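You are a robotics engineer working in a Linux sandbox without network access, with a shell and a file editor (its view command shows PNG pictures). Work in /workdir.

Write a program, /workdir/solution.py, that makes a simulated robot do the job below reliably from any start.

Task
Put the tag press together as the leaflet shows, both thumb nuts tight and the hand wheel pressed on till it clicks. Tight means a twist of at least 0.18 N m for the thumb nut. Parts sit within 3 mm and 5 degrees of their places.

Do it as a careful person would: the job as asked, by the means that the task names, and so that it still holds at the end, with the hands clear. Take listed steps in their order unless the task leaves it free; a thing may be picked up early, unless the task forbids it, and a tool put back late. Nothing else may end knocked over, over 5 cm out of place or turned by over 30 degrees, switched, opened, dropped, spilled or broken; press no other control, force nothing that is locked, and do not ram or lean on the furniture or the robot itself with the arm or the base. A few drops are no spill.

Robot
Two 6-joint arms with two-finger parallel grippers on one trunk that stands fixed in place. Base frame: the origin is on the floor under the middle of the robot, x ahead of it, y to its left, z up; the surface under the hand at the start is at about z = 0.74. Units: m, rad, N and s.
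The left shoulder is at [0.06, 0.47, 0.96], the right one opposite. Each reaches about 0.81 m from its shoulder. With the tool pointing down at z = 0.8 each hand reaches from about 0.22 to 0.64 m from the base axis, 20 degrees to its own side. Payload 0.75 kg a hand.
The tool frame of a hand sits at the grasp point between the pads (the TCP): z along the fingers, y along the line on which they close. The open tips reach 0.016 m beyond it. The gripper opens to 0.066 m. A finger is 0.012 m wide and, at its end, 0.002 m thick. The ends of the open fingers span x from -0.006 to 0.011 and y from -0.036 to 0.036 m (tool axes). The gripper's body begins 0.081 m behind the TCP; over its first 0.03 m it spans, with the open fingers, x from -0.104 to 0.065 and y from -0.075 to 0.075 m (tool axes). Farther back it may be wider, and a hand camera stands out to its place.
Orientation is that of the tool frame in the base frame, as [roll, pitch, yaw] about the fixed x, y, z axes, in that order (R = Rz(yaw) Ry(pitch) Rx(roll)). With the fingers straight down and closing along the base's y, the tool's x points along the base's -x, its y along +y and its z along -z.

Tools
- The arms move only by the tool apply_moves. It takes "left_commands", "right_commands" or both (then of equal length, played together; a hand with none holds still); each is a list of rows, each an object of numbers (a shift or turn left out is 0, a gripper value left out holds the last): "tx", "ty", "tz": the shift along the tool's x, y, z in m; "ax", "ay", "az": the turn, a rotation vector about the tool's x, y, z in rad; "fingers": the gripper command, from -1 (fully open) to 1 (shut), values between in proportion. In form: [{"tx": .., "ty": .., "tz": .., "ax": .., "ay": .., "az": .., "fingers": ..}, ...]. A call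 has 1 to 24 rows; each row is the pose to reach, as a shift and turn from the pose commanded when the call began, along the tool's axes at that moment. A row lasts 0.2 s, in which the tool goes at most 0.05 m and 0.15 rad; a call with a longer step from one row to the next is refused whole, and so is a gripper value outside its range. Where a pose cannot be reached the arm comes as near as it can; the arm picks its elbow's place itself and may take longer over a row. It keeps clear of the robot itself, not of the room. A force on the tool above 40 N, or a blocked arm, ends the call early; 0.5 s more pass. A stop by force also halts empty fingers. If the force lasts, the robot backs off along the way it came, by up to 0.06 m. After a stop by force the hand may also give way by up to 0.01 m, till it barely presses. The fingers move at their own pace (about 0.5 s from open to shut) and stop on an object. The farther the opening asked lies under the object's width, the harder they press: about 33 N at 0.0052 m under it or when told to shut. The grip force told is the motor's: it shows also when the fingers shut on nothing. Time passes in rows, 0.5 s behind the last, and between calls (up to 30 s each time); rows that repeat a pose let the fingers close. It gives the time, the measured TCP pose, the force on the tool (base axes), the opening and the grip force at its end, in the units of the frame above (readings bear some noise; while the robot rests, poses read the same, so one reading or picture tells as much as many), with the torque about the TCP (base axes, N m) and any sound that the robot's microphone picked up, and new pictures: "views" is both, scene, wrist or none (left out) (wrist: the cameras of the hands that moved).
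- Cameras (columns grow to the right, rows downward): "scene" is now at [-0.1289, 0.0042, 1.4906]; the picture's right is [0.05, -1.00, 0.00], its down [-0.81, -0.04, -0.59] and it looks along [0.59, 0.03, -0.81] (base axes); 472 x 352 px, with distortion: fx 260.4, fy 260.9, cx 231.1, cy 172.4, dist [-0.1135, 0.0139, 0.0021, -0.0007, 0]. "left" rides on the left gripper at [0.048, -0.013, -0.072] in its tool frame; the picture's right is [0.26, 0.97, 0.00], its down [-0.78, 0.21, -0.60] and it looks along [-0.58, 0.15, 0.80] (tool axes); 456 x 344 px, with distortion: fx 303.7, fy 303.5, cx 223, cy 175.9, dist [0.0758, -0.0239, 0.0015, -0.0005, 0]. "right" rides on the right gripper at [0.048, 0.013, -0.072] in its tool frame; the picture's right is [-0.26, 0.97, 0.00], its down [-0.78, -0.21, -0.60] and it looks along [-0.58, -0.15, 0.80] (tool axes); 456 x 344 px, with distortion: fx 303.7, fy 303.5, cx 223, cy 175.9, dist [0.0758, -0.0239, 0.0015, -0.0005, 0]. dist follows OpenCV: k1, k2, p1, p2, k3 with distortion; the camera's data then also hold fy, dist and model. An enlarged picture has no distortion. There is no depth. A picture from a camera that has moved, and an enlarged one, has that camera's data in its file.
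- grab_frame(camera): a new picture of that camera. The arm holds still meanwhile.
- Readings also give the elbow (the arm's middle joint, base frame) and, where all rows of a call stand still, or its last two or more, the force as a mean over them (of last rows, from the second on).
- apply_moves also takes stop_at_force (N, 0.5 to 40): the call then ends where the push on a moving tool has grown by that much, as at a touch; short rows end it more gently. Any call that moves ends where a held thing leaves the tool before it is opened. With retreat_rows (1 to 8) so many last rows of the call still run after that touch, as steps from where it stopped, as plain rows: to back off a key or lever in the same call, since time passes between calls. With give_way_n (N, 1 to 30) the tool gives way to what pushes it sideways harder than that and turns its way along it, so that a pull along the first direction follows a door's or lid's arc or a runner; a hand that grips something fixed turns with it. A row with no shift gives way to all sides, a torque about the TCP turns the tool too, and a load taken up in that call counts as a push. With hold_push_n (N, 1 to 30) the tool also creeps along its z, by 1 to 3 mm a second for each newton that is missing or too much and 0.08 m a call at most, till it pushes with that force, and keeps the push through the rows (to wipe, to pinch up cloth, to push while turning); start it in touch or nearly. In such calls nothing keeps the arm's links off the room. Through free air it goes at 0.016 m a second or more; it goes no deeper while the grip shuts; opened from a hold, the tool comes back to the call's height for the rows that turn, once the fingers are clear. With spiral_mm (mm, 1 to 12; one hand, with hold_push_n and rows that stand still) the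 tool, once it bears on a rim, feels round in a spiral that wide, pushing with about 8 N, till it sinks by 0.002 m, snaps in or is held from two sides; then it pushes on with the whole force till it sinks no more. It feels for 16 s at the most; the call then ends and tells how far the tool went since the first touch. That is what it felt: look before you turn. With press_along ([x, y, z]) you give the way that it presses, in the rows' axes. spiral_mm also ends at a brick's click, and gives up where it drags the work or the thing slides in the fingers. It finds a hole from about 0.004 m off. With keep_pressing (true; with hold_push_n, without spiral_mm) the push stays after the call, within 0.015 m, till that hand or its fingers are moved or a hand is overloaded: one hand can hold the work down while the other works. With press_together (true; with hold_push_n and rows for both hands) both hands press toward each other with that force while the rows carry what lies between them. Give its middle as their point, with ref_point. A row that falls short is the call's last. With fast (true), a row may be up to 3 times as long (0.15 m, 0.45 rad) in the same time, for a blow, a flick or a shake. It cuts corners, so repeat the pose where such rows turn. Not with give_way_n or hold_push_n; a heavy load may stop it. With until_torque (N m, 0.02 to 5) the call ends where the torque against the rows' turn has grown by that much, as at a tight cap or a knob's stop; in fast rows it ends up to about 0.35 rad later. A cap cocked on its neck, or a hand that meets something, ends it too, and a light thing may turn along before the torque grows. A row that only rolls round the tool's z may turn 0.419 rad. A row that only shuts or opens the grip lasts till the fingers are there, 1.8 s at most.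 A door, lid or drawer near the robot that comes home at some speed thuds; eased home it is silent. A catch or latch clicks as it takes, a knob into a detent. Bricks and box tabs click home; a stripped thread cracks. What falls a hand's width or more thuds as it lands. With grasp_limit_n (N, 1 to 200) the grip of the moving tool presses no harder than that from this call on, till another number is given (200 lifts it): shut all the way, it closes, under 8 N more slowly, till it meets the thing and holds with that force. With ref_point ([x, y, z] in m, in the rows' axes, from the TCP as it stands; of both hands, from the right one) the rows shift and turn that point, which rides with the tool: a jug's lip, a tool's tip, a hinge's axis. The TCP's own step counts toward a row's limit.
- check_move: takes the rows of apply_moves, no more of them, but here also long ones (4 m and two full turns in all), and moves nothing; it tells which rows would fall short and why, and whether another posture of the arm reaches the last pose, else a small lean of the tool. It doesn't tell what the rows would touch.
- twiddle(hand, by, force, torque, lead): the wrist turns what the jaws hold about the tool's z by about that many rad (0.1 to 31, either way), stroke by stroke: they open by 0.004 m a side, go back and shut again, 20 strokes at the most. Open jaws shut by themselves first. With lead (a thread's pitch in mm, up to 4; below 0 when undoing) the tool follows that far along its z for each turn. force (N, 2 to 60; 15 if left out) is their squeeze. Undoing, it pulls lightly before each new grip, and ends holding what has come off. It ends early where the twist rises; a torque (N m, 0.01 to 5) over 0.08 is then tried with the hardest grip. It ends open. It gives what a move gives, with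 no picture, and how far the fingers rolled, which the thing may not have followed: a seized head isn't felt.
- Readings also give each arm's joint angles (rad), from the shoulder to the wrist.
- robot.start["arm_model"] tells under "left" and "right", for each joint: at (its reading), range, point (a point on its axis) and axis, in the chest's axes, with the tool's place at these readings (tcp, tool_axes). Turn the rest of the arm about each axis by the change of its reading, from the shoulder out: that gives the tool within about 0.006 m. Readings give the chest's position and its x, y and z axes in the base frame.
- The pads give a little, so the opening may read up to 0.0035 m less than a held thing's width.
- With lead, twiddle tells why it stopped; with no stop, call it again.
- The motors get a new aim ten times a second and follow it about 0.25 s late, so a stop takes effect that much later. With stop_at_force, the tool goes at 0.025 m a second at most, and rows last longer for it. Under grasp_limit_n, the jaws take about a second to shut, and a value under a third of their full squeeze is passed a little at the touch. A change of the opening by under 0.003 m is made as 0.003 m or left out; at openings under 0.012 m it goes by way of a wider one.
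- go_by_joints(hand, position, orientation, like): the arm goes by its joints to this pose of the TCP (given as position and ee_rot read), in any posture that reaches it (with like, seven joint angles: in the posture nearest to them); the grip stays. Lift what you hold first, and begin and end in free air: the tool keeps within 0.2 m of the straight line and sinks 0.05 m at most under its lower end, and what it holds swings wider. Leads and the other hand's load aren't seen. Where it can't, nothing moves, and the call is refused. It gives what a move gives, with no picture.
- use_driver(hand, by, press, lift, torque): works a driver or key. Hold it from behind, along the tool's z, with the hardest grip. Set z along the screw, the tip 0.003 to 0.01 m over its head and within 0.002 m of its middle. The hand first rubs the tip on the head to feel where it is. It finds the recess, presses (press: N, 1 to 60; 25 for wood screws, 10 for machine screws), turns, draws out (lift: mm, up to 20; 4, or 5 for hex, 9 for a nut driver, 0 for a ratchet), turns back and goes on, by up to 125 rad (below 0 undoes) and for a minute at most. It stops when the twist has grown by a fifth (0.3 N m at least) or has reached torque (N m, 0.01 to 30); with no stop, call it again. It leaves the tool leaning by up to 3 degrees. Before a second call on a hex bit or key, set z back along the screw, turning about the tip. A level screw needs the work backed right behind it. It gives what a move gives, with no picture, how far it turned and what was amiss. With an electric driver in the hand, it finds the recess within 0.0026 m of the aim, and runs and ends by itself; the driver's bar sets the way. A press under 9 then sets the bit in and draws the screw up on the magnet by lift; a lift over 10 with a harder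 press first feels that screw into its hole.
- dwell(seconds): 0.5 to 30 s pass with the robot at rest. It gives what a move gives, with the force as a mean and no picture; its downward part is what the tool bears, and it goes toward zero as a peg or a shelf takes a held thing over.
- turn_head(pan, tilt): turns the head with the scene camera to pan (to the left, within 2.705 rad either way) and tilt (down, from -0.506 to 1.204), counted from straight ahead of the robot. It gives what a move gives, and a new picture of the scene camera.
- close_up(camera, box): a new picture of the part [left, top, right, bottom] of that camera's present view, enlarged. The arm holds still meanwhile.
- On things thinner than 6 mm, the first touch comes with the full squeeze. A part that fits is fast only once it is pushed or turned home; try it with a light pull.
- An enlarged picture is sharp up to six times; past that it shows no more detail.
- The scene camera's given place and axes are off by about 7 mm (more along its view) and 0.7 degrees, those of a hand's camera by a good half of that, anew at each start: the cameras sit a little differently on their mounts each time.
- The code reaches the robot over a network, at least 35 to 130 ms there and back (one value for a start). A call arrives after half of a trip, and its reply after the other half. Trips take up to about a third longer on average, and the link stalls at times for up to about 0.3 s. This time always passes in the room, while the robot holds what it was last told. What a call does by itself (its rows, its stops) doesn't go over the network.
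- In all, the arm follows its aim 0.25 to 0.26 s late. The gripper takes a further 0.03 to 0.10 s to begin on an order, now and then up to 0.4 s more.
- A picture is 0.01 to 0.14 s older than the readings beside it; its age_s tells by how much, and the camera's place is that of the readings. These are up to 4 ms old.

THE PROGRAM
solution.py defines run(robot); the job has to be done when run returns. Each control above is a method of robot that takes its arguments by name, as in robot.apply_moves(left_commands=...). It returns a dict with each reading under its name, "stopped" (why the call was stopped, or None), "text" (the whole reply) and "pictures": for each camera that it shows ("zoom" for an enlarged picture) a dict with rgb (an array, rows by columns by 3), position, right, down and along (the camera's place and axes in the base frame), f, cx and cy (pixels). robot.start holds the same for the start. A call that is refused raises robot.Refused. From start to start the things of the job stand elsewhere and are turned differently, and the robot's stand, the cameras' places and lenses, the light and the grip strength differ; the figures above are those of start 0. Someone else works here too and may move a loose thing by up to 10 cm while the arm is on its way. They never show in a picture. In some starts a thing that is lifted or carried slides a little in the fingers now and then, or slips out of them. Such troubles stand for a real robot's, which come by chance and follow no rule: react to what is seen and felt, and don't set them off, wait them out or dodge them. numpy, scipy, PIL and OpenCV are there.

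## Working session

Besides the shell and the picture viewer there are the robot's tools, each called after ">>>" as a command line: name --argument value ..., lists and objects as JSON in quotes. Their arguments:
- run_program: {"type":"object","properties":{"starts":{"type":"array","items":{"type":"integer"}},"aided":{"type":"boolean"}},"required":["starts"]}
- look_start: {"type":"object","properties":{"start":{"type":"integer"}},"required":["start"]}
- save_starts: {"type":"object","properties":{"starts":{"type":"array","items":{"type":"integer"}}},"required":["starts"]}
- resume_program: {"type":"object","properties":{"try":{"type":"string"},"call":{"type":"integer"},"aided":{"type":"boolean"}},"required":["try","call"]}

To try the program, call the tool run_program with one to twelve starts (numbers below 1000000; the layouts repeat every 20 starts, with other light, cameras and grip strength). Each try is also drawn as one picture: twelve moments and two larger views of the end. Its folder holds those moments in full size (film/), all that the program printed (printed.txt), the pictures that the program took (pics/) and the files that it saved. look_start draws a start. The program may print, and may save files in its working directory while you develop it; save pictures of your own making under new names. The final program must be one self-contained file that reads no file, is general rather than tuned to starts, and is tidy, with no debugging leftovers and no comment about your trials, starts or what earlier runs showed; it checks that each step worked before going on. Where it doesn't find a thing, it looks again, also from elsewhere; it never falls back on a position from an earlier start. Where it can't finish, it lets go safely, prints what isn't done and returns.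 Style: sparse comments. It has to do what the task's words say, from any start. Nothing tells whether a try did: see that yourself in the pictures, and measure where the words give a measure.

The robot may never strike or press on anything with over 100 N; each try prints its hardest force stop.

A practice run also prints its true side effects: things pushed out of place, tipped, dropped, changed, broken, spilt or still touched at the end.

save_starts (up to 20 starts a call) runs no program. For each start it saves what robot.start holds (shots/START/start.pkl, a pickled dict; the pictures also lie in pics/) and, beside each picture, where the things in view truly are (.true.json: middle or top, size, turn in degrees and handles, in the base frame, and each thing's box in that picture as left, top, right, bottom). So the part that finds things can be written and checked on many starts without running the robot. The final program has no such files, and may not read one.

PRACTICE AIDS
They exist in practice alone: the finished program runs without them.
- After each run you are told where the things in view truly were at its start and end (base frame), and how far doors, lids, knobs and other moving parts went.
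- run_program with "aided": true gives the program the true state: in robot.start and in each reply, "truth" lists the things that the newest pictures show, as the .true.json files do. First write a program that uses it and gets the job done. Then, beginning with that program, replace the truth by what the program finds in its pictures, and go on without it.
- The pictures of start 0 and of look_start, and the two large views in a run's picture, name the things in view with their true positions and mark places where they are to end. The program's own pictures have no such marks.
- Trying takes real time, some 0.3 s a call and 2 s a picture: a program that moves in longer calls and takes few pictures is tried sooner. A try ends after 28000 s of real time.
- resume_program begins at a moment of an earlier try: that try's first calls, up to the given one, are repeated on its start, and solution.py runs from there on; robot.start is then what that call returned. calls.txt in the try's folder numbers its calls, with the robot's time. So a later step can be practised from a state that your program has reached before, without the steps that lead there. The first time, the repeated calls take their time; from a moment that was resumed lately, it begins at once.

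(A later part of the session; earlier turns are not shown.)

View /workdir/tmp/m.jpg

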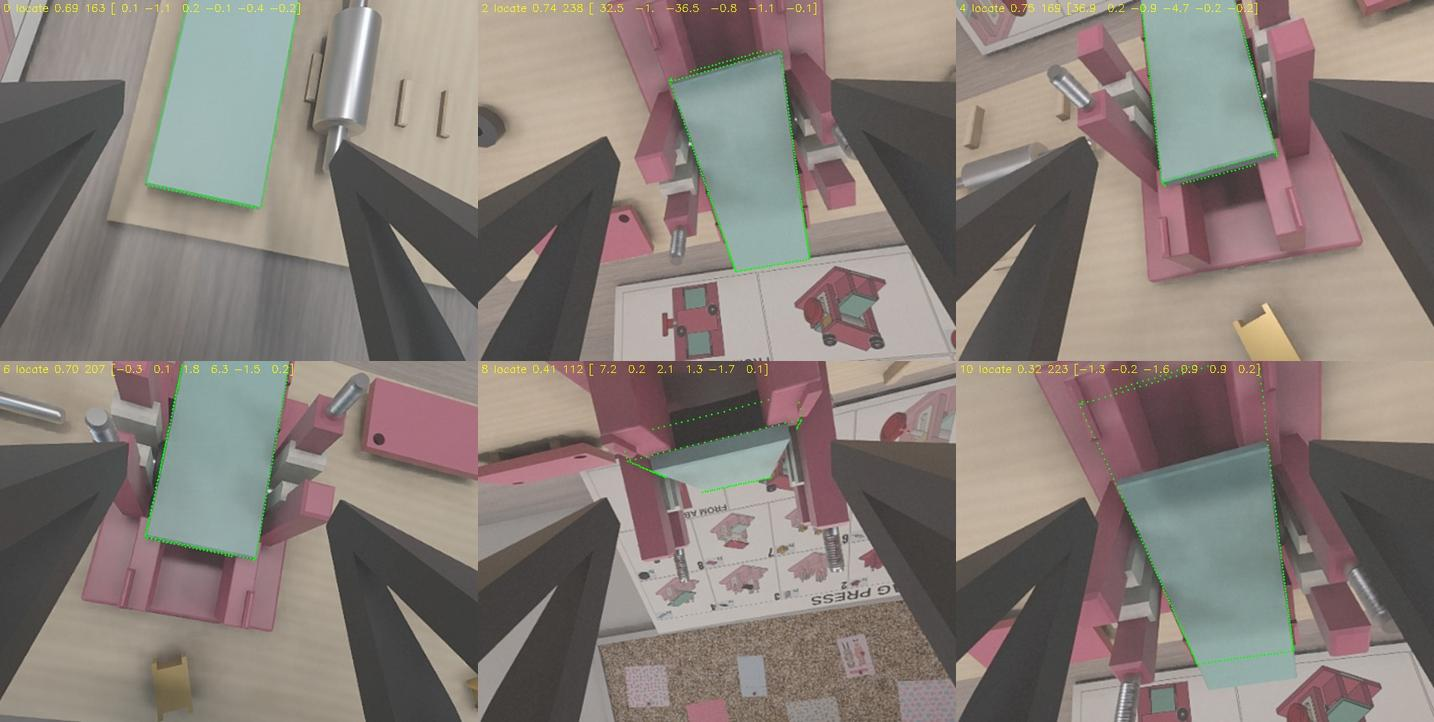

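```bash
cd /workdir && ls && wc -l src/*
```

```text
__pycache__
a1.py
a10.py
a19.py
a19b.py
a19c.py
a19d.py
a19e.py
a2.py
a20.py
a3.py
a4.py
a5.py
a6.py
a7.py
a8.py
a9.py
ba0.py
brief.sh
build.sh
dev0.py
devlib.py
ed.py
exp
lint.py
m1.py
m2.py
m3.py
m4.py
measure.py
montage.py
pics
rawof.py
resume.sh
runs
shots
show.sh
show_truth.py
solution.py
src
start0
sum.sh
sumd.sh
t1.py
t2.py
t3.py
t4.py
t5.py
t6.py
t_bed.py
t_bed2.py
t_body.py
t_ck.py
t_gap.py
t_plan.py
t_plan2.py
t_pure.py
t_ret.py
t_survey.py
t_sweep.py
tmp
   206 src/a_geom.py
    60 src/a_hooks.py
    95 src/b_view.py
   119 src/c_fit.py
   131 src/d_shapes.py
   124 src/d_zkinds.py
    61 src/e_kin.py
   259 src/f_arm.py
   190 src/g_scene.py
   247 src/h_bench.py
   214 src/i_plan.py
   181 src/j_steps.py
   300 src/k_job.py
  2187 total
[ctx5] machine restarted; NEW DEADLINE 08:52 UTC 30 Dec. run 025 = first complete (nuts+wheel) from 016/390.
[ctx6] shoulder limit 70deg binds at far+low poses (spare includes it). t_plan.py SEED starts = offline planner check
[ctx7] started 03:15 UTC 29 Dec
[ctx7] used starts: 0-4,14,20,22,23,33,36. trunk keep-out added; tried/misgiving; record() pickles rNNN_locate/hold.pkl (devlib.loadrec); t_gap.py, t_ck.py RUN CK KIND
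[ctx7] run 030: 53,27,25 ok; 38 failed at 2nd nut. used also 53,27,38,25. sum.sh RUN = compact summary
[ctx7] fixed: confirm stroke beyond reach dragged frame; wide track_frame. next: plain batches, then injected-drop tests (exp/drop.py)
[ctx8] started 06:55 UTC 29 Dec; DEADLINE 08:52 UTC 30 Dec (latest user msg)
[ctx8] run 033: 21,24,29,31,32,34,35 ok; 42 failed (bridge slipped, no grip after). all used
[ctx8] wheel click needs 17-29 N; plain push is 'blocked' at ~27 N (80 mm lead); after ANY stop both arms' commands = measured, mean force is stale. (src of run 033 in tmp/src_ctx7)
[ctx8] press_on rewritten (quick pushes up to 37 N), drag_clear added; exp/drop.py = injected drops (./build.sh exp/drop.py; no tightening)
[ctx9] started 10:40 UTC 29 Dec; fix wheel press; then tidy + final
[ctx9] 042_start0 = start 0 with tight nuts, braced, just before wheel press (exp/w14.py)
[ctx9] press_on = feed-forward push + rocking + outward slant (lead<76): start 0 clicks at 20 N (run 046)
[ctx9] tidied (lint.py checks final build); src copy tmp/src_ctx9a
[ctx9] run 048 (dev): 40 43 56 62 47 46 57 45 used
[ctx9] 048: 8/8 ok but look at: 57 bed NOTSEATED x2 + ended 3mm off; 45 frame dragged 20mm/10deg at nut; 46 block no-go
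```

```bash
cd /workdir && cat src/k_job.py
```

```text
# ---------------------------------------------------------------- the steps of the job

class Assembly(Handling):
    def line_up(self, arm, goal):
        """Brings the held part before its seat, by what the cameras show."""
        kind = arm.held.kind
        self.sight_near(arm, carried(arm, goal, -kind.way * (kind.rims[0] + 20)))
        self.travel(arm, carried(arm, goal, -kind.way * (kind.rims[0] + 20)))
        arm.move(carried(arm, goal, -kind.way * (kind.rims[0] + 12)), 4)
        self.watch(arm)

    def withdraw(self, arm, goal):
        kind = arm.held.kind
        out = kind.rims[0] + 14 + astray(arm, goal) @ kind.way
        if out > 0 and np.linalg.norm(np.cross(astray(arm, goal), kind.way)) < 15:
            arm.move(pose(-kind.way * out) @ arm.tool(), 5, 0 * EZ)

    def insert(self, arm, goal):
        """Brings the held part to its seat; where it is held up, it is drawn back and aimed anew."""
        kind = arm.held.kind
        way, across, home = kind.way, align(-EZ, kind.way)[:, :2], 7 if kind is WHEEL else 1.7
        self.tried.append((arm, carried(arm, goal, 0 * way)))
        self.line_up(arm, goal)
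        misses, nearest, shift = [], np.inf, 0 * way
        for tries in range(1, 31):
            stuck = self.feed(arm, goal, way, kind.rims, shift)
            if -astray(arm, goal) @ way < home or tries % 3 == 1:
                if self.watch(arm) > 2:
                    misses, stuck = [], []
                    T = carried(arm, goal, 0 * way)
                    if min(self.hand_gaps(arm, T, arm.width)) < -1 or not np.isfinite(arm.strain(T, 3)):
                        raise Trouble(f'the {kind.name} has slid in the fingers')
            short, sideways = -astray(arm, goal) @ way, astray(arm, goal) @ across
            note('  home' if short < home else '  held up', tries, short, sideways, 'aimed', shift @ across)  #dev
            if short < home:
                if (np.abs(sideways) < CENTRED.get(kind, np.inf) * (1 + tries / 12)).all():
                    return
                stuck = []
            if short < nearest - 3:
                misses, nearest = [], short
            misses += stuck
            shift = across @ likely_opening([astray(arm, goal, q) @ across for q in misses], (kind is not BED, 1))
            if tries % 10:
                arm.move(carried(arm, goal, shift - way * (short + 10)), 4, 0 * way)
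            else:
                self.withdraw(arm, goal)
                self.track_frame()
                self.line_up(arm, goal)
        raise Trouble(f'the {kind.name} does not go in')

    def inspect(self, arm, part):
        """Looks whether a part that was let go lies in its seat, or short of it."""
        kind, view = part.kind, arm.look()
        self.sight(arm, view)
        shot = self.shot(arm, view, self.things(part))
        shots = [shot, (self.close_up_of(part.T[:3, 3]), self.camera, shot[2] + [(arm.hand()[1], arm.tool(), 5)])]
        play = (0.5 + 3 * EX * (kind is BED)) * (1 - np.abs(kind.way))
        home = refine(shots, kind.shape, part.T, spread(play + 0.1, 0.8))
        short = max((refine(shots, kind.shape, pose(-kind.way * d) @ part.T, spread(play + 1, 2))
                     for d in np.arange(4, kind.rims[0] + 5, 4)), key=lambda fit: fit.score)
        fit = short if 0.85 * short.score > home.score and (part.T - short.T)[:3, 3] @ kind.way > 4.2 else home
        for view, cam, others in shots: snap('inspect', view, cam, [(kind.shape, fit.T, others)], f'{home.score:.2f} {short.score:.2f} {fit.count} {dg(offset(fit.T, part.T)).round(1)}')  #dev
        if fit.score < 0.25:
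            raise Trouble(f'the {kind.name} is not to be seen in its seat')
        part.T = fit.T
        self.take_as_seated(part)
        if part.seat is None: note('NOT SEATED')  #dev

    def fit_part(self, kind):
        """Takes one part to its seat, or to a spot from which it can be taken there."""
        move = self.fetch(kind)
        if not move:
            return
        arm, part = move.arm, move.part
        goal = self.best_turn(arm, move.to.T, move.to.role)
        if goal is None:
            raise Trouble(f'the {kind.name} sits badly in the fingers')
        if move.to.role != 'seat':
            self.put_down(arm, goal)
            return
        try:
            self.insert(arm, goal)
            if kind is WHEEL:
                arm.busy = True
                self.press_on(arm, part)
        except Slipped:
            if np.linalg.norm(np.cross(astray(arm, goal), kind.way)) > 6:
                raise
        except Trouble:
            self.withdraw(arm, goal)
            raise
        self.let_go(arm, goal)
        arm.move(pose(-kind.way * 12) @ arm.tool(), 4)
        arm.move(pose(-kind.way * max(kind.rims[0], 20)) @ goal @ inv(arm.in_hand), 8)
        if part.fast:
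            self.take_as_seated(part)
        else:
            self.inspect(arm, part)

    def grip_nut(self, arm, nut, grip):
        """Shuts the fingers squarely on a nut that lies between them."""
        for _ in range(3):
            shot = self.shot(arm, arm.look(), [(self.press, WORLD)])
            fit = search(shot, NUT.shape, [nut.T], 24, spread((4, 4, 0.4), (0.1, 0.1, 5)), keep=3)[0]
            off = twist(inv(fit.T @ grip) @ arm.tool())
            snap('nut', shot[0], shot[1], [(NUT.shape, fit.T, shot[2])], f'{fit.score:.2f} {fit.count} {dg(offset(fit.T, nut.T)).round(1)} {dg(off).round(1)}')  #dev
            if fit.score < 0.3:
                raise Trouble('the thumb nut is not between the fingers')
            nut.T = pose(fit.T[:3, 3], rot(EZ * yaw_of(fit.T)))
            if (np.abs(off) < (3, 2.4, 3, 0.15, 0.15, 0.15)).all() and abs(arm.tool()[2, :3] @ off[:3]) < 2.2:
                break
            arm.move(raised(nut.T @ grip, 8), 7)
            arm.move(nut.T @ grip, 5)
        arm.open_to(0)
        if abs(arm.width - 27) > 3.5:
            raise Trouble('the fingers missed the thumb nut')

    @staticmethod
    def stroke(arm, nut, angle):
        """Turns the gripped nut clockwise by up to this angle. Returns how far, and whether it stood the twist."""
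        axis, start, left = pose(nut.T[:3, 3]), arm.tool(), max(nut.T[2, 3] - NUT_HOME, 0)
        moved = lambda a: raised(axis @ turn(EZ, -a) @ inv(axis), -min(a * PITCH / (2 * np.pi), left))
        step, pace = (7.5 * DEG, 50) if left > 2.5 else (5 * DEG, 30)
        angles = np.linspace(0, angle, round(angle / step) + 1)[1:]
        path = [arm.joints(arm.within_reach(moved(a) @ start)) for a in angles]
        rows, limit = arm.rows_along(arm.aims_for(path, -2 * EZ), pace), TWIST
        for some in np.array_split(rows, (len(rows) + 21) // 22):
            if stopped := arm.play(some, until_torque=limit):
                arm.ease()
                break
            limit = float(np.clip(TWIST + 0.17 - arm.moment[2], 0.12, TWIST))
        angle = angles[np.abs(np.array(path) - arm.q).sum(1).argmin()]
        done = moved(angle)
        note('stroke', nut.T[2, 3], yaw_of(inv(done)) / DEG % 360, tw(inv(done @ start) @ arm.tool()), arm.force, arm.moment, arm.width, arm.robot.t)  #dev
        nut.T = done @ nut.T
        if arm.width < 23 or np.linalg.norm((done @ start - arm.tool())[:3, 3]) > 8:
            raise Trouble('the hand has left the thumb nut')
        return angle, bool(stopped) and 'torque' in stopped

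    def tighten(self, nut):
        """Turns a nut down stroke by stroke, till it has twice stood up to the twist."""
        arm, grip, first, sweep = best_sweep(self, nut.T[:3, 3])
        if not arm.sightings:
            self.calibrate(arm)
        note('SWEEP', arm.name, sweep / DEG, tw(first @ grip))  #dev
        at_start = lambda T: NUT.nearest(pose(T[:3, 3], rot(EZ * yaw_of(T))), first @ turn(EZ, -11 * DEG))
        self.tried.append((arm, first @ grip))
        arm.set_opening(NUT_OPENING)
        for T in (viewing(first @ grip, nut.T), backed(first @ grip, 25)):
            self.travel(arm, T)
            self.locate(arm, nut, known=True)
        if np.linalg.norm((nut.T - NUT.seats[nut.seat])[:2, 3]) > 7:
            nut.seat = None
            raise Trouble('the thumb nut has come off its stud')
        nut.T, stands = at_start(nut.T), 0
        arm.move(nut.T @ grip, 6)
        for _ in range(int(20 * np.pi / sweep) + 3):
            self.grip_nut(arm, nut, grip)
            turned = wrap(yaw_of(first) - yaw_of(nut.T))
            angle, stood = self.stroke(arm, nut, 35 * DEG if stands else sweep - turned)
            turned, stands = turned + angle, (stands + 1) * stood
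            arm.open_to(NUT_OPENING)
            if stands > 1:
                break
            nut.T = at_start(nut.T)
            back = turned - wrap(yaw_of(first) - yaw_of(nut.T))
            marks = np.r_[back / DEG - 8:20:-20, 12, 5, 0]
            arm.run([arm.joints(arm.within_reach(nut.T @ turn(EZ, -a * DEG) @ grip)) for a in marks], 100)
        arm.move(backed(arm.tool(), 30))
        self.locate(arm, nut, known=True)
        note('NUT', stands > 1, tw(nut.T))  #dev
        if stands < 2 or nut.T[2, 3] > NUT_HOME + 2.5:
            raise Trouble('the thumb nut is not tight')
        nut.fast = True

    def brace(self, arm):
        """Sets the fingertips against the posts, opposite the wheel, so that the frame can't slide."""
        options = []
        for pitch in np.arange(15, 56, 5) * DEG:
            for way in SIDES:
                tips = (0, 50 + 5 * np.sin(pitch), REST + 22)
                T = backed(Grip(tips, way * EX, rot(EX * pitch) @ -EY, 0).T, 8)
                if min(self.hand_gaps(arm, backed(T, 7), 44)) > 2:
                    options.append((max(arm.strain(T), arm.strain(backed(T, 45))) + abs(pitch - 0.6), len(options), T))
        if not options or not np.isfinite(min(options)[0]):
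            raise Trouble('the frame cannot be held')
        T = min(options)[2]
        if not arm.sightings:
            self.calibrate(arm)
        arm.set_opening(44)
        self.travel(arm, backed(T, 45))
        self.sight(arm, arm.look(), wide=True)
        arm.move(backed(T, 10), 7)
        arm.move(T, 4, -8 * EY)
        note('brace', tw(T), tw(inv(T) @ arm.tool()), arm.force)  #dev

    def press_on(self, arm, wheel):
        """Pushes the wheel harder and harder, rocking it so that it doesn't bind, till it clicks."""
        other = arm.other
        self.brace(other)
        start, braced, arm.heard, other.heard = arm.tool(), other.tool(), '', ''
        hub = start @ arm.in_hand @ pose(-15 * EZ)
        for most, lean in ((76, 1.5 * DEG), (74, 0.6 * DEG)):
            leans = [turn(rot(EZ * a * DEG) @ EX, lean) for a in range(0, 361, 45)]
            rocking = [start] + [hub @ T @ inv(hub) @ start for T in leans] + [start]
            for force in (8, 12, *range(16, 31, 2)):
                # the arm counts as blocked if it trails too far; a push that slants outward spares its first joint
                slants = [force * EY + out * EX for out in range(13)]
                slant = min(slants, key=lambda f: max(arm.trail(f), most))
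                stopped = other.push([braced], -np.clip(force - 6, 8, 18) * EY) or arm.push(rocking, slant)
                note('  press', slant, dg(offset(arm.tool(), start)), arm.force, (other.tool() - braced)[:3, 3], arm.reply.get(f'{other.name}_mean force'))  #dev
                wheel.fast = any(sound in arm.heard + other.heard for sound in ('snap', 'click'))
                if wheel.fast or stopped or (arm.tool() - start)[1, 3] > 16:
                    break
            if wheel.fast or not stopped:
                break
        arm.ease()
        other.play([other.aim])
        other.ease()
        if not wheel.fast:
            raise Trouble('the hand wheel did not click')

    def clear(self):
        """Empties both hands and takes them out of the way."""
        for arm in self.arms:
            arm.busy = False
        for arm in sorted(self.arms, key=lambda a: a.held is None):
            arm.play([arm.aim])
            if arm.has_lost_hold():
                arm.held = None
            elif arm.held:
                self.set_aside(arm)
            elif self.origin is not None and apply(arm.tool(), PAD)[2] < 150:
                arm.open_to(arm.width + 8)
                arm.move(backed(arm.tool(), 15), 7)
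            self.park(arm)

    def take_stock(self):
        self.clear()
        if self.origin is None:
            self.set_origin(self.find_frame())
        else:
            self.track_frame()
        self.survey()

    def next_step(self):
        """The first thing in the leaflet's order that is still to do, as words and as an action."""
        for kind in KINDS:
            seated = [p for p in self.seated() if p.kind is kind]
            for part in seated:
                if kind is NUT and not part.fast:
                    return 'a thumb nut is not tight', lambda: self.tighten(part)
                if kind is WHEEL and not part.fast:
                    part.seat = None
                    return self.next_step()
            if len(seated) < len(kind.seats):
                return f'a {kind.name} is not in its place', lambda: self.fit_part(kind)
        return None

    def assemble(self):
        """Returns what could not be done, or None."""
        in_order, tries, progress = False, 0, -1
        while step := self.next_step():
            state = sum(1 + p.fast for p in self.seated())
            tries += 1
            if state > progress:
                tries, progress, self.tried = 0, state, []
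            if tries > 12:
                return step[0]
            try:
                if not in_order:
                    self.take_stock()
                    in_order = True
                checkpoint(self); note('=====', step[0])  #dev
                step[1]()
            except Exception as trouble:
                note('TROUBLE', trouble, '' if isinstance(trouble, Trouble) else traceback.format_exc())  #dev
                print(f'Trying again: {trouble}')
                in_order = False
        return None

    def work(self):
        undone = self.assemble()
        checkpoint(self)  #dev
        for _ in range(3):
            try:
                self.clear()
                break
            except Exception as trouble:
                note('TROUBLE', trouble, '' if isinstance(trouble, Trouble) else traceback.format_exc())  #dev
                print(f'The hands are not yet clear: {trouble}')
        print(f'Not finished: {undone}, and the steps after it are not done.' if undone else 'The press is assembled.')


def run(robot):
    robot = Counting(robot)  #dev
    if SAVED: return restore(robot, SAVED).work()  #dev
    Assembly(robot).work()
```

```bash
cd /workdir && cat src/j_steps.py
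```

```text
# ---------------------------------------------------------------- taking parts up and putting them down

def carried(arm, goal, shift):
    """The tool pose that has the held part at its goal, but for a shift."""
    return pose(shift) @ goal @ inv(arm.in_hand)


def astray(arm, goal, q=None):
    """Where the held part is, counted from its goal."""
    return (arm.tool(q) @ arm.in_hand - goal)[:3, 3]


def likely_opening(misses, scale):
    """The sideways shift most likely to go in, after the part was held up at these."""
    steps = np.arange(-5, 5.1, 0.25)
    grid = np.stack(np.meshgrid(steps, steps), -1) * scale
    odds = sum(w * np.exp(-(grid ** 2).sum(-1) / (2 * s * s)) for w, s in ((1, 0.9), (0.06, 2.3)))
    for miss in misses:
        odds *= 1 - 0.7 * np.exp(-(((grid - miss * scale) ** 2).sum(-1) / 1.2) ** 2)
    return grid.reshape(-1, 2)[cv2.GaussianBlur(odds, (0, 0), 3).argmax()]


class Handling(Bench):
    def fetch(self, kind):
        """Picks up a loose part of this kind. Returns the move that it was taken for, if it was taken."""
        if not self.spare(kind):
            self.look_round(kind)
        planners = [Planner(self, p) for p in self.spare(kind)]
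        options = [(move.cost, k, move) for k, move in enumerate(p.plan() for p in planners) if move]
        if not planners:
            raise Trouble(f'no {kind.name} is in sight')
        if not options:
            return self.drag_clear(planners[0].part)
        _, k, move = min(options)
        for looks in range(4):
            arm, part = move.arm, move.part
            note('PLAN', kind.name, arm.name, move.cost, move.hops, move.to.role, tw(move.to.T)[:3], 'grip', tw(move.grip.T), 'tool', tw(move.tool))  #dev
            if not arm.sightings:
                self.calibrate(arm)
            arm.set_opening(FULL_OPENING)
            self.travel(arm, viewing(move.tool, part.T))
            self.track_frame()
            self.locate(arm, part)
            if kind is not WHEEL and self.take_as_seated(part):
                return None
            move = planners[k].plan(stay=arm)
            if not move:
                return self.drag_clear(part)
            change = np.abs(arm.joints(viewing(move.tool, part.T)) - arm.q).max()
            if move.arm is arm and (change < 20 * DEG or looks):
                self.grasp(move)
                return move
        raise Trouble(f'no grip was found for the {kind.name}')

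    def drag_clear(self, part):
        """Draws a part that can't be gripped where it lies into the open, under the shut fingertips."""
        for look in (True, False):
            arm, tool, shift = best_drag(self, part)
            note('DRAG', arm.name, tw(tool), shift)  #dev
            if not arm.sightings:
                self.calibrate(arm)
            if look:
                arm.set_opening(FULL_OPENING)
                self.travel(arm, viewing(tool, part.T))
                self.locate(arm, part)
                if self.take_as_seated(part):
                    return
        self.tried.append((arm, tool))
        arm.open_to(0)
        self.travel(arm, raised(tool, 15))
        arm.move(tool, 4, -4 * EZ)
        arm.wipe(pose(shift) @ tool, 4)
        note('  dragged', dg(offset(arm.tool(), tool)), arm.force)  #dev
        arm.move(raised(arm.tool(), 25), 7, 0 * EZ)
        raise Trouble(f'the {part.kind.name} had to be drawn clear first')

    def grasp(self, move):
        arm, part, grip = move.arm, move.part, move.grip
        on_part, wide = inv(part.T) @ move.tool, opening(grip.width, part.T)
        self.tried.append((arm, move.tool))
        self.travel(arm, backed(move.tool, 28))
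        self.locate(arm, part, known=True)
        tool = part.T @ on_part
        if np.linalg.norm(tool[:3, 3] - move.tool[:3, 3]) > 6:
            raise Trouble(f'the {part.kind.name} has moved')
        arm.open_to(wide)
        for backs in ((18, 9, 0), (9, 0), (9, 0)):
            for back in backs:
                arm.move(raised(backed(tool, back), 0.7), 5)
            miss = twist(inv(tool) @ arm.tool())
            note('  approach', dg(miss), arm.force)  #dev
            if (np.abs(miss[:3] + 0.7 * EZ) < (2.2, 3, 1.7)).all():
                break
        if np.linalg.norm(miss[:3]) > 7:
            raise Trouble(f'the {arm.name} hand did not get to the {part.kind.name}')
        arm.open_to(0)
        note('GRASP', part.kind.name, 'miss', dg(miss), 'after', tw(inv(tool) @ arm.tool()), 'width', arm.width, grip.width, arm.reply[f'{arm.name}_grip_force'])  #dev
        if not -5.5 < arm.width - grip.width < 2.5:
            arm.open_to(wide)
            arm.move(backed(tool, 40))
            raise Trouble(f'the fingers missed the {part.kind.name}')
        self.parts.remove(part)
        arm.held, arm.grip = part, grip
        arm.in_hand = inv(on_part @ screw(twist(inv(tool) @ arm.tool()) * [1, 0, 1, 0, 1, 0]))
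        out = -part.kind.way if np.linalg.norm((part.T - part.kind.seats[0])[:3, 3]) < 20 else EZ
        arm.move(pose(22 * out) @ tool, 7)
        self.check_hold(arm, arm.look())

    def watch(self, arm):
        """Measures anew how the held part and the frame lie before the hand."""
        view = arm.look()
        moved = self.check_hold(arm, view)
        self.sight(arm, view)
        return moved

    def best_turn(self, arm, T, role):
        """The pose, turned to suit the way that the held part sits in the fingers, or None if no turn does."""
        twins = arm.held.kind.twins
        stop = Stop(self, arm.held, T, role, (twins @ inv(arm.in_hand))[None], [arm], slack=2.0)
        cost = stop.cost[0, 0]
        while np.isfinite(cost.min()) and not stop.check(0, 0, cost.argmin(), arm.grip.width):
            pass
        return T @ twins[cost.argmin()] if np.isfinite(cost.min()) else None

    def let_go(self, arm, T):
        part = arm.held
        arm.ease()
        arm.held, part.T = None, T
        self.parts.append(part)
        arm.open_to(opening(arm.grip.width, T))

    def feed(self, arm, goal, way, rims, shift=0):
        """Takes the held part along its way, past one rim after the other. Returns the joints where it was held up."""
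        for rim in rims + [0]:
            # a brass block has to lean its foot outward to pass the end of the steel roller
            out = np.sign(goal[1, 3]) if arm.held.kind is BLOCK and rims and rim < 15 else 0
            aim = nudged(goal, np.r_[0.6 * out * EY, 1.5 * DEG * out * EX])
            for mark in (rim + 4.5, max(rim - 4.5, -2.5)):
                while (short := -astray(arm, goal) @ way) > max(mark + 2.7, 0.2):
                    step, stuck = mark if short < mark + 16 else short - 12, []
                    for force in (None, 3 * way + 4 * out * EY):
                        arm.move(carried(arm, aim, shift - way * step), 4, force)
                        note('    feed', step, force is not None, dg(offset(arm.tool() @ arm.in_hand, goal)), arm.force)  #dev
                        if -astray(arm, goal) @ way < step + 2.7 + (step > mark):
                            break
                        stuck.append(arm.q)
                    else:
                        return stuck
        return [arm.q]

    def put_down(self, arm, T):
        self.travel(arm, carried(arm, T, 20 * EZ))
        self.watch(arm)
        self.feed(arm, T, -EZ, [])
        self.let_go(arm, T)
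        arm.move(backed(arm.tool(), 30), 7)

    def set_aside(self, arm):
        """Puts the held part down on the nearest free spot that suits it."""
        part, now = arm.held, arm.tool() @ arm.in_hand
        self.check_hold(arm, arm.look())
        for lie in part.kind.lies:
            for T in sorted(free_spots(self, part, [lie]), key=lambda T: np.linalg.norm((T - now)[:3, 3])):
                if (T := self.best_turn(arm, T, 'spot')) is not None:
                    return self.put_down(arm, T)
        spot = pose((-122, 60 * arm.side, 0), now[:3, :3])
        self.put_down(arm, raised(spot, -apply(spot @ inv(arm.in_hand), arm.bulk())[:, 2].min()))

    def take_as_seated(self, part):
        """Marks the part as seated if it lies in a seat."""
        kind, taken = part.kind, [p.seat for p in self.seated() if p.kind is part.kind]
        for k, seat in enumerate(kind.seats):
            seat = kind.nearest(seat, part.T)
            shift, angle = np.split(offset(part.T, seat), 2)
            angle -= (angle @ seat[:3, :3] @ kind.axis) * (seat[:3, :3] @ kind.axis)
            if k not in taken and np.linalg.norm(shift) < 2.4 and np.linalg.norm(angle) < 4 * DEG:
                part.seat, part.T = k, pose(shift * EX * (kind is BED)) @ seat
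                self.update_press()
        return part.seat is not None
```

```bash
cd /workdir && cat src/h_bench.py
```

```text
# ---------------------------------------------------------------- moving among the things, and the hands' cameras

class Bench(Scene):
    ROUND = (90, 40), (-90, 40), (-60, 200), (70, 200), (0, 340), (-200, 120)

    def __init__(self, robot):
        super().__init__(robot)
        self.arms, self.origin, self.tried = [Arm(robot, 'left'), Arm(robot, 'right')], None, []
        self.arms[0].other, self.arms[1].other = self.arms[::-1]

    def set_origin(self, origin):
        self.origin = origin
        for arm in self.arms:
            arm.origin = origin

    def track_frame(self):
        """Takes note if the frame has slid."""
        view = self.close_up_of((0, 0, 40))
        shot = view, self.camera, [(s, T, 0.6) for s, T in self.loose()]
        on_board = spread((20, 20, 0.05), (0.02, 0.02, 4))
        fit = search(shot, self.press, [WORLD], 24, on_board, keep=2)[0]
        if fit.score < 0.42:
            far = search(shot, self.press, [turn(EZ, a * DEG) for a in range(-36, 37, 4)], 120, on_board, blur=3)[0]
            fit = far if far.score > fit.score + 0.05 else fit
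        note('track', fit.score, fit.count, tw(fit.T))  #dev
        if fit.score > 0.36 and np.linalg.norm(twist(fit.T) * [1, 1, 0, 0, 0, 100]) > 0.8:
            self.shift_world(inv(pose((*fit.T[:2, 3], 0), rot(EZ * yaw_of(fit.T)))))

    def shift_world(self, back):
        self.camera, self.board = back @ self.camera, back @ self.board
        self.set_origin(back @ self.origin)
        self.stands = [(shape, back @ T) for shape, T in self.stands]
        for part in self.parts:
            part.T = back @ part.T if part.seat is None else part.T

    def gap(self, P, *skip):
        """How near the points come to anything, up to 20 mm."""
        x, _, z = apply(inv(self.board), P).T
        gap = min(20, z.min() + BOARD_THICKNESS, (LEAFLET_FOOT + LEAFLET_LEAN * z - x).min() + 5)
        for shape, T in [(BOARD, self.board)] + self.stands + self.things(*skip):
            Q = apply(inv(T), P)
            near = ((Q > shape.low - gap) & (Q < shape.high + gap)).all(1)
            if near.any():
                gap = min(gap, shape.depth(Q[near]).min())
        return gap

    def hand_gaps(self, arm, T, width, part=None):
        """The room round the fingers, and round the rest of the hand, but for the part itself."""
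        fingers, _, on_fingers, on_palm = arm.hand(width)
        corners = apply(inv(T), np.vstack([apply(U, shape.points) for shape, U in self.things(part)]))
        corners = corners[(np.abs(corners) < 85).all(1)]
        poke = fingers.depth(corners).min() if len(corners) else 20
        return min(poke, self.gap(apply(T, on_fingers), part)), self.gap(apply(T, on_palm), part)

    def misgiving(self, arm, tools):
        """A cost for tool poses like those that were tried in vain for the present step."""
        return sum((3 * np.exp(-(((tools - T)[..., :3, :] / [0.3, 0.3, 0.3, 20]) ** 2).sum((-1, -2)))
                    for other, T in self.tried if other is arm), np.zeros(tools.shape[:-2]))

    def travel(self, arm, T):
        """Takes the tool to a pose in free air, over whatever is in the way."""
        for other in self.arms:
            if other is not arm and not other.busy:
                self.park(other)
        P, start, T = arm.bulk(), arm.tool(), arm.within_reach(T)
        ends = [(apply(U, P), self.gap(apply(U, P))) for U in (start, T)]
        for height in (0, 25, 50, 75, 100, 120, 140, 165, 200):
            A, B = (arm.within_reach(raised(U, max(0, height - Q[:, 2].min()))) for U, (Q, _) in zip((start, T), ends))
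            a, b = arm.joints(A), arm.joints(B)
            n = int(np.abs(b - a) @ [600, 600, 450, 200, 200, 120] / 22) + 1
            across = [a + (b - a) * (k + 1) / n for k in range(n)]
            up, down = arm.line(start, A, 20), arm.line(B, T, 20)
            needs = [min(ends[0][1] - 1.5, 4)] * len(up) + [min(ends[1][1] - 1.5, 4)] * len(down)
            needs += [min(14, ends[0][1] - 1 + 8 * k + height / 10, ends[1][1] - 1 + height / 10 + 8 * (n - 1 - k))
                      for k in range(n)]
            if all(self.gap(apply(arm.tool(q), P)) > need for q, need in zip(up + down + across, needs)):
                break
        note('travel', arm.name, tw(T), 'height', height)  #dev
        pace = 25 if arm.held else 40
        arm.run(up[-1:] + across[-1:] if len(up) < 3 else up + across[-1:], pace)
        if np.abs(offset(T, B)[:3]).max() > 1:
            arm.move(T, 20)

    def park(self, arm):
        if np.abs(arm.q - arm.home).max() > 5 * DEG:
            if self.origin is None:
                arm.run([arm.home], 40)
            else:
                arms, self.arms = self.arms, [arm]
                try:
                    self.travel(arm, arm.tool(arm.home))
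                finally:
                    self.arms = arms

    def shot(self, arm, view, things):
        """A hand's picture, with the things that may hide what is sought in it."""
        tool = arm.tool()
        others = [(arm.hand()[0], tool, 1.5)] + [(s, T, 0.6) for s, T in things]
        if arm.held:
            others.append((arm.held.kind.shape, tool @ arm.in_hand, 1.0))
        return view, arm.camera(), others

    def sight(self, arm, view, least=110, wide=False):
        """Corrects the arm's calibration by what its camera shows of the frame."""
        shot = self.shot(arm, view, self.loose())
        if len(arm.sightings) < 3:
            about = [shot[1] @ pose((0, 0, d)) @ turn(EZ, a * DEG) @ inv(shot[1])
                     for a in (-6, -3, 0, 3, 6) for d in (-12, 0, 12)]
            fit = search(shot, self.press, about, 60, spread(20, 5), keep=6)[0]
        else:
            fit = search(shot, self.press, [WORLD], 30 if wide else 16, spread(3, 1), keep=3 if wide else 2)[0]
        good = fit.count > least and fit.score > 0.42
        if fit.count > least: snap('sight', view, shot[1], [(self.press, fit.T, shot[2])], f'{fit.score:.2f} {fit.count} {tw(fit.T).round(1)}')  #dev
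        if good:
            camera = inv(fit.T) @ shot[1]
            R, t = camera[:3, :3], camera[:3, 3]
            carry = np.block([[R, np.cross(np.eye(3), t) @ R], [0 * R, R]])
            arm.calibrate(camera, carry.T @ fit.info @ carry)
        return good

    def sight_near(self, arm, T):
        """Corrects the calibration from the nearest place to this pose where the frame shows past the held part."""
        P, best = arm.bulk(), (-np.inf, None)
        around = [(arm.hand()[0], inv(arm.mount), 1.5), (arm.held.kind.shape, inv(arm.mount) @ arm.in_hand, 1.0)]
        grid = range(-75, 76, 25)
        steps = [(np.array([x, y, z]), a) for x in grid for y in grid for z in (5, 35) for a in (0, 22)]
        for far, shift, lean in sorted((2.5 * np.linalg.norm(s) + 3 * a, tuple(s), a) for s, a in steps):
            U = pose(shift) @ T @ turn(EY, lean * DEG)
            if 260 - far < best[0]:
                break
            if arm.strain(U) < 4 and self.gap(apply(U, P)) > 10:
                seen = min(len(arm.lens.outline(self.press, inv(U @ arm.mount), around)[0]), 260)
                if seen > 110 and seen - far > best[0]:
                    best = seen - far, U
        note('sight_near', best[0], best[1] is not None and tw(inv(T) @ best[1]))  #dev
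        if best[1] is not None:
            self.travel(arm, best[1])
            self.sight(arm, arm.look(), wide=True)

    def stances(self, arm, point):
        """Easy tool poses, one for each turn of the hand, from which its camera looks at a point."""
        shoulder, stances = unit((apply(self.origin, arm.chain.shoulder) - point) * [1, 1, 0]), []
        for yaw in range(-180, 180, 20):
            options = []
            for tilt in range(0, 51, 10):
                R = rot(np.cross(EZ, shoulder) * tilt * DEG) @ rot(EZ * yaw * DEG) @ DOWN
                T = pose(point, R) @ pose(-arm.mount[:3, 3] - 230 * arm.mount[:3, 2])
                T = raised(T, max(0, 150 - apply(T, arm.bulk())[:, 2].min()))
                if apply(T, arm.bulk())[:, 0].max() < 170:
                    options.append((arm.strain(T) + tilt / 100, tilt, T))
            if options and min(options)[0] < 2:
                stances.append(min(options)[2])
        return stances

    def calibrate(self, arm):
        """Looks at the frame from several sides, to learn where the hand and its camera truly are."""
        stances = sorted(self.stances(arm, (0, 0, 55)), key=lambda T: arm.joints(T)[5])
        chosen = np.linspace(0, len(stances) - 1, 5).round().astype(int) if stances else []
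        views = []
        for k, index in enumerate(list(chosen) + list(range(1, len(stances), 3))):
            arm.set_opening((FULL_OPENING, 44, 24)[k % 3])
            self.travel(arm, stances[index])
            views.append((arm.look(), finger_tips(arm.width)))
            if self.sight(arm, views[-1][0]) and len(arm.sightings) >= 5:
                break
        if len(arm.sightings) < 3:
            arm.sightings = []
            raise Trouble(f'the {arm.name} hand could not see the frame')
        arm.mount = pose(-self.find_fingers(arm, views)) @ arm.told_mount
        note('calibrated', arm.name, arm.errors[:6] / DEG, arm.errors[6:9], arm.errors[9:12] / DEG, arm.errors[12:15], arm.errors[15:] / DEG)  #dev

    @staticmethod
    def find_fingers(arm, views):
        """How far the fingertips lie from where the hand's camera expects them."""
        shots = [((view, arm.told_mount, []), tips) for view, tips in views]
        depths = [pose(d * arm.told_mount[:3, 2]) for d in range(-24, 25, 2)]
        guesses = [fit.T for shot, tips in shots for fit in search(shot, tips, depths, 40, spread(6, 0.05), keep=8)[:3]]
        trials = [[refine([shot], tips, T, spread(0.7, 0.05), reaches=(3, 2)) for shot, tips in shots] for T in guesses]
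        best = max(trials, key=lambda fits: sum(fit.score for fit in fits))
        info = [fit.info[:3, :3] + 0.1 * np.eye(3) for fit in best]
        for fits in sorted(trials, key=lambda fits: -sum(fit.score for fit in fits))[:6]: note('tips', np.array([f.score for f in fits]), np.mean([f.T[:3, 3] for f in fits], 0), np.std([f.T[:3, 3] for f in fits], 0))  #dev
        for (shot, tips), fit in zip(shots, best): snap('tips', shot[0], shot[1], [(tips, fit.T)], f'{fit.score:.2f}')  #dev
        return np.linalg.solve(sum(info), sum(w @ fit.T[:3, 3] for w, fit in zip(info, best)))

    def look_round(self, kind):
        """Searches for a part with the scene camera, then from above with the hands' cameras."""
        for arm in self.arms:
            self.park(arm)
        self.survey()
        for x, y in self.ROUND:
            for arm in self.arms:
                stances = [] if self.spare(kind) else self.stances(arm, (x, y * arm.side, 0))
                if stances:
                    if not arm.sightings:
                        self.calibrate(arm)
                    self.travel(arm, min(stances, key=lambda T: (T @ arm.mount)[2, 2]))
                    view = arm.look()
                    self.sight(arm, view, 240)
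                    self.recognise([self.shot(arm, view, [])], [kind])

    def locate(self, arm, part, known=False):
        """Finds a loose part exactly, in a picture from the hand."""
        kind, view = part.kind, arm.look()
        record('locate', self, view, arm, part, known)  #dev
        self.sight(arm, view, 240)
        shot, cam = self.shot(arm, view, self.things(part)), arm.camera()
        pixel = view.project(apply(inv(cam), part.T[:3, 3]))
        prior = spread((12, 12, 3), (5, 5, 12))
        fit = search(shot, kind.shape, [part.T], 36, prior, blur=3)[0]
        guesses = [] if known else self.lying_poses(kind, view, cam, pixel, 15 if kind.radius < 40 else 5)
        others = search(shot, kind.shape, guesses, 36, prior, keep=12, blur=3) if guesses else []
        if others := [f for f in others if f.count > 0.5 * fit.count and not self.clashes(kind, f.T, part)]:
            other = others[0]
            other.T = kind.nearest(other.T, part.T)
            alike = np.linalg.norm(offset(other.T, part.T)[3:]) < 60 * DEG
            note('  locate', fit.score, fit.count, 'other', other.score, other.count, alike)  #dev
            fit = other if other.score > fit.score + (0 if alike else 0.1) else fit
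        if flat := self.lying_flat(kind, fit.T) + self.lying_flat(kind, part.T):
            lying = search(shot, kind.shape, flat, 24, spread((5, 5, 0.8), (0.5, 0.5, 5)))[0]
            note('  lying', lying.score, fit.score, dg(offset(lying.T, fit.T)))  #dev
            fit = lying if lying.score > 0.85 * fit.score else fit
        if kind is BLOCK and not known:
            ways = [refine([shot], kind.shape, fit.T @ U, spread(0.5, 0.5), reaches=(2, 2))
                    for U in (UPRIGHT, UPSIDE_DOWN)]
            note('  ways', [(round(w.score, 3), round(w.T[2, 2], 1)) for w in ways])  #dev
            fit = max(ways, key=lambda way: way.score + 0.025 * way.T[2, 2])
        snap('locate', view, cam, [(kind.shape, fit.T, shot[2])], f'{fit.score:.2f} {fit.count} {(offset(fit.T, part.T) * [1, 1, 1, 57, 57, 57]).round(1)}')  #dev
        if fit.score < 0.33 * FAINT.get(kind, 1) or fit.count < 40:
            self.mistaken.append((kind, part.T[:3, 3]))
            raise Trouble(f'the {kind.name} is not where it was seen')
        part.T = self.settled(kind, fit.T, cam)

    def check_hold(self, arm, view):
        """Measures how the held part sits in the fingers. Returns how far it had moved there."""
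        kind, before = arm.held.kind, arm.in_hand
        record('hold', self, view, arm)  #dev
        shot = view, arm.mount, [(arm.hand()[0], WORLD, 1.2)]
        kept = refine([shot], kind.shape, before, spread((1.2, 0.5, 1.2), (0.8, 2, 0.8)))
        turned = [pose(PAD) @ turn(EY, a * DEG) @ pose(-PAD) @ before for a in range(-24, 25, 4)]
        slid = search(shot, kind.shape, turned, 30, spread((6, 0.7, 6), (1, 5, 1)), keep=5)[0]
        fit = slid if slid.score * slid.count > 1.15 * kept.score * kept.count and slid.score > 0.35 else kept
        snap('hold', view, arm.mount, [(kind.shape, fit.T, shot[2])], f'{kept.score:.2f} {slid.score:.2f} {fit.count} {(offset(fit.T, before) * [1, 1, 1, 57, 57, 57]).round(1)}')  #dev
        if fit.score > 0.25:
            arm.in_hand = fit.T
        return np.linalg.norm(apply(arm.in_hand, kind.points) - apply(before, kind.points), axis=1).max()
```

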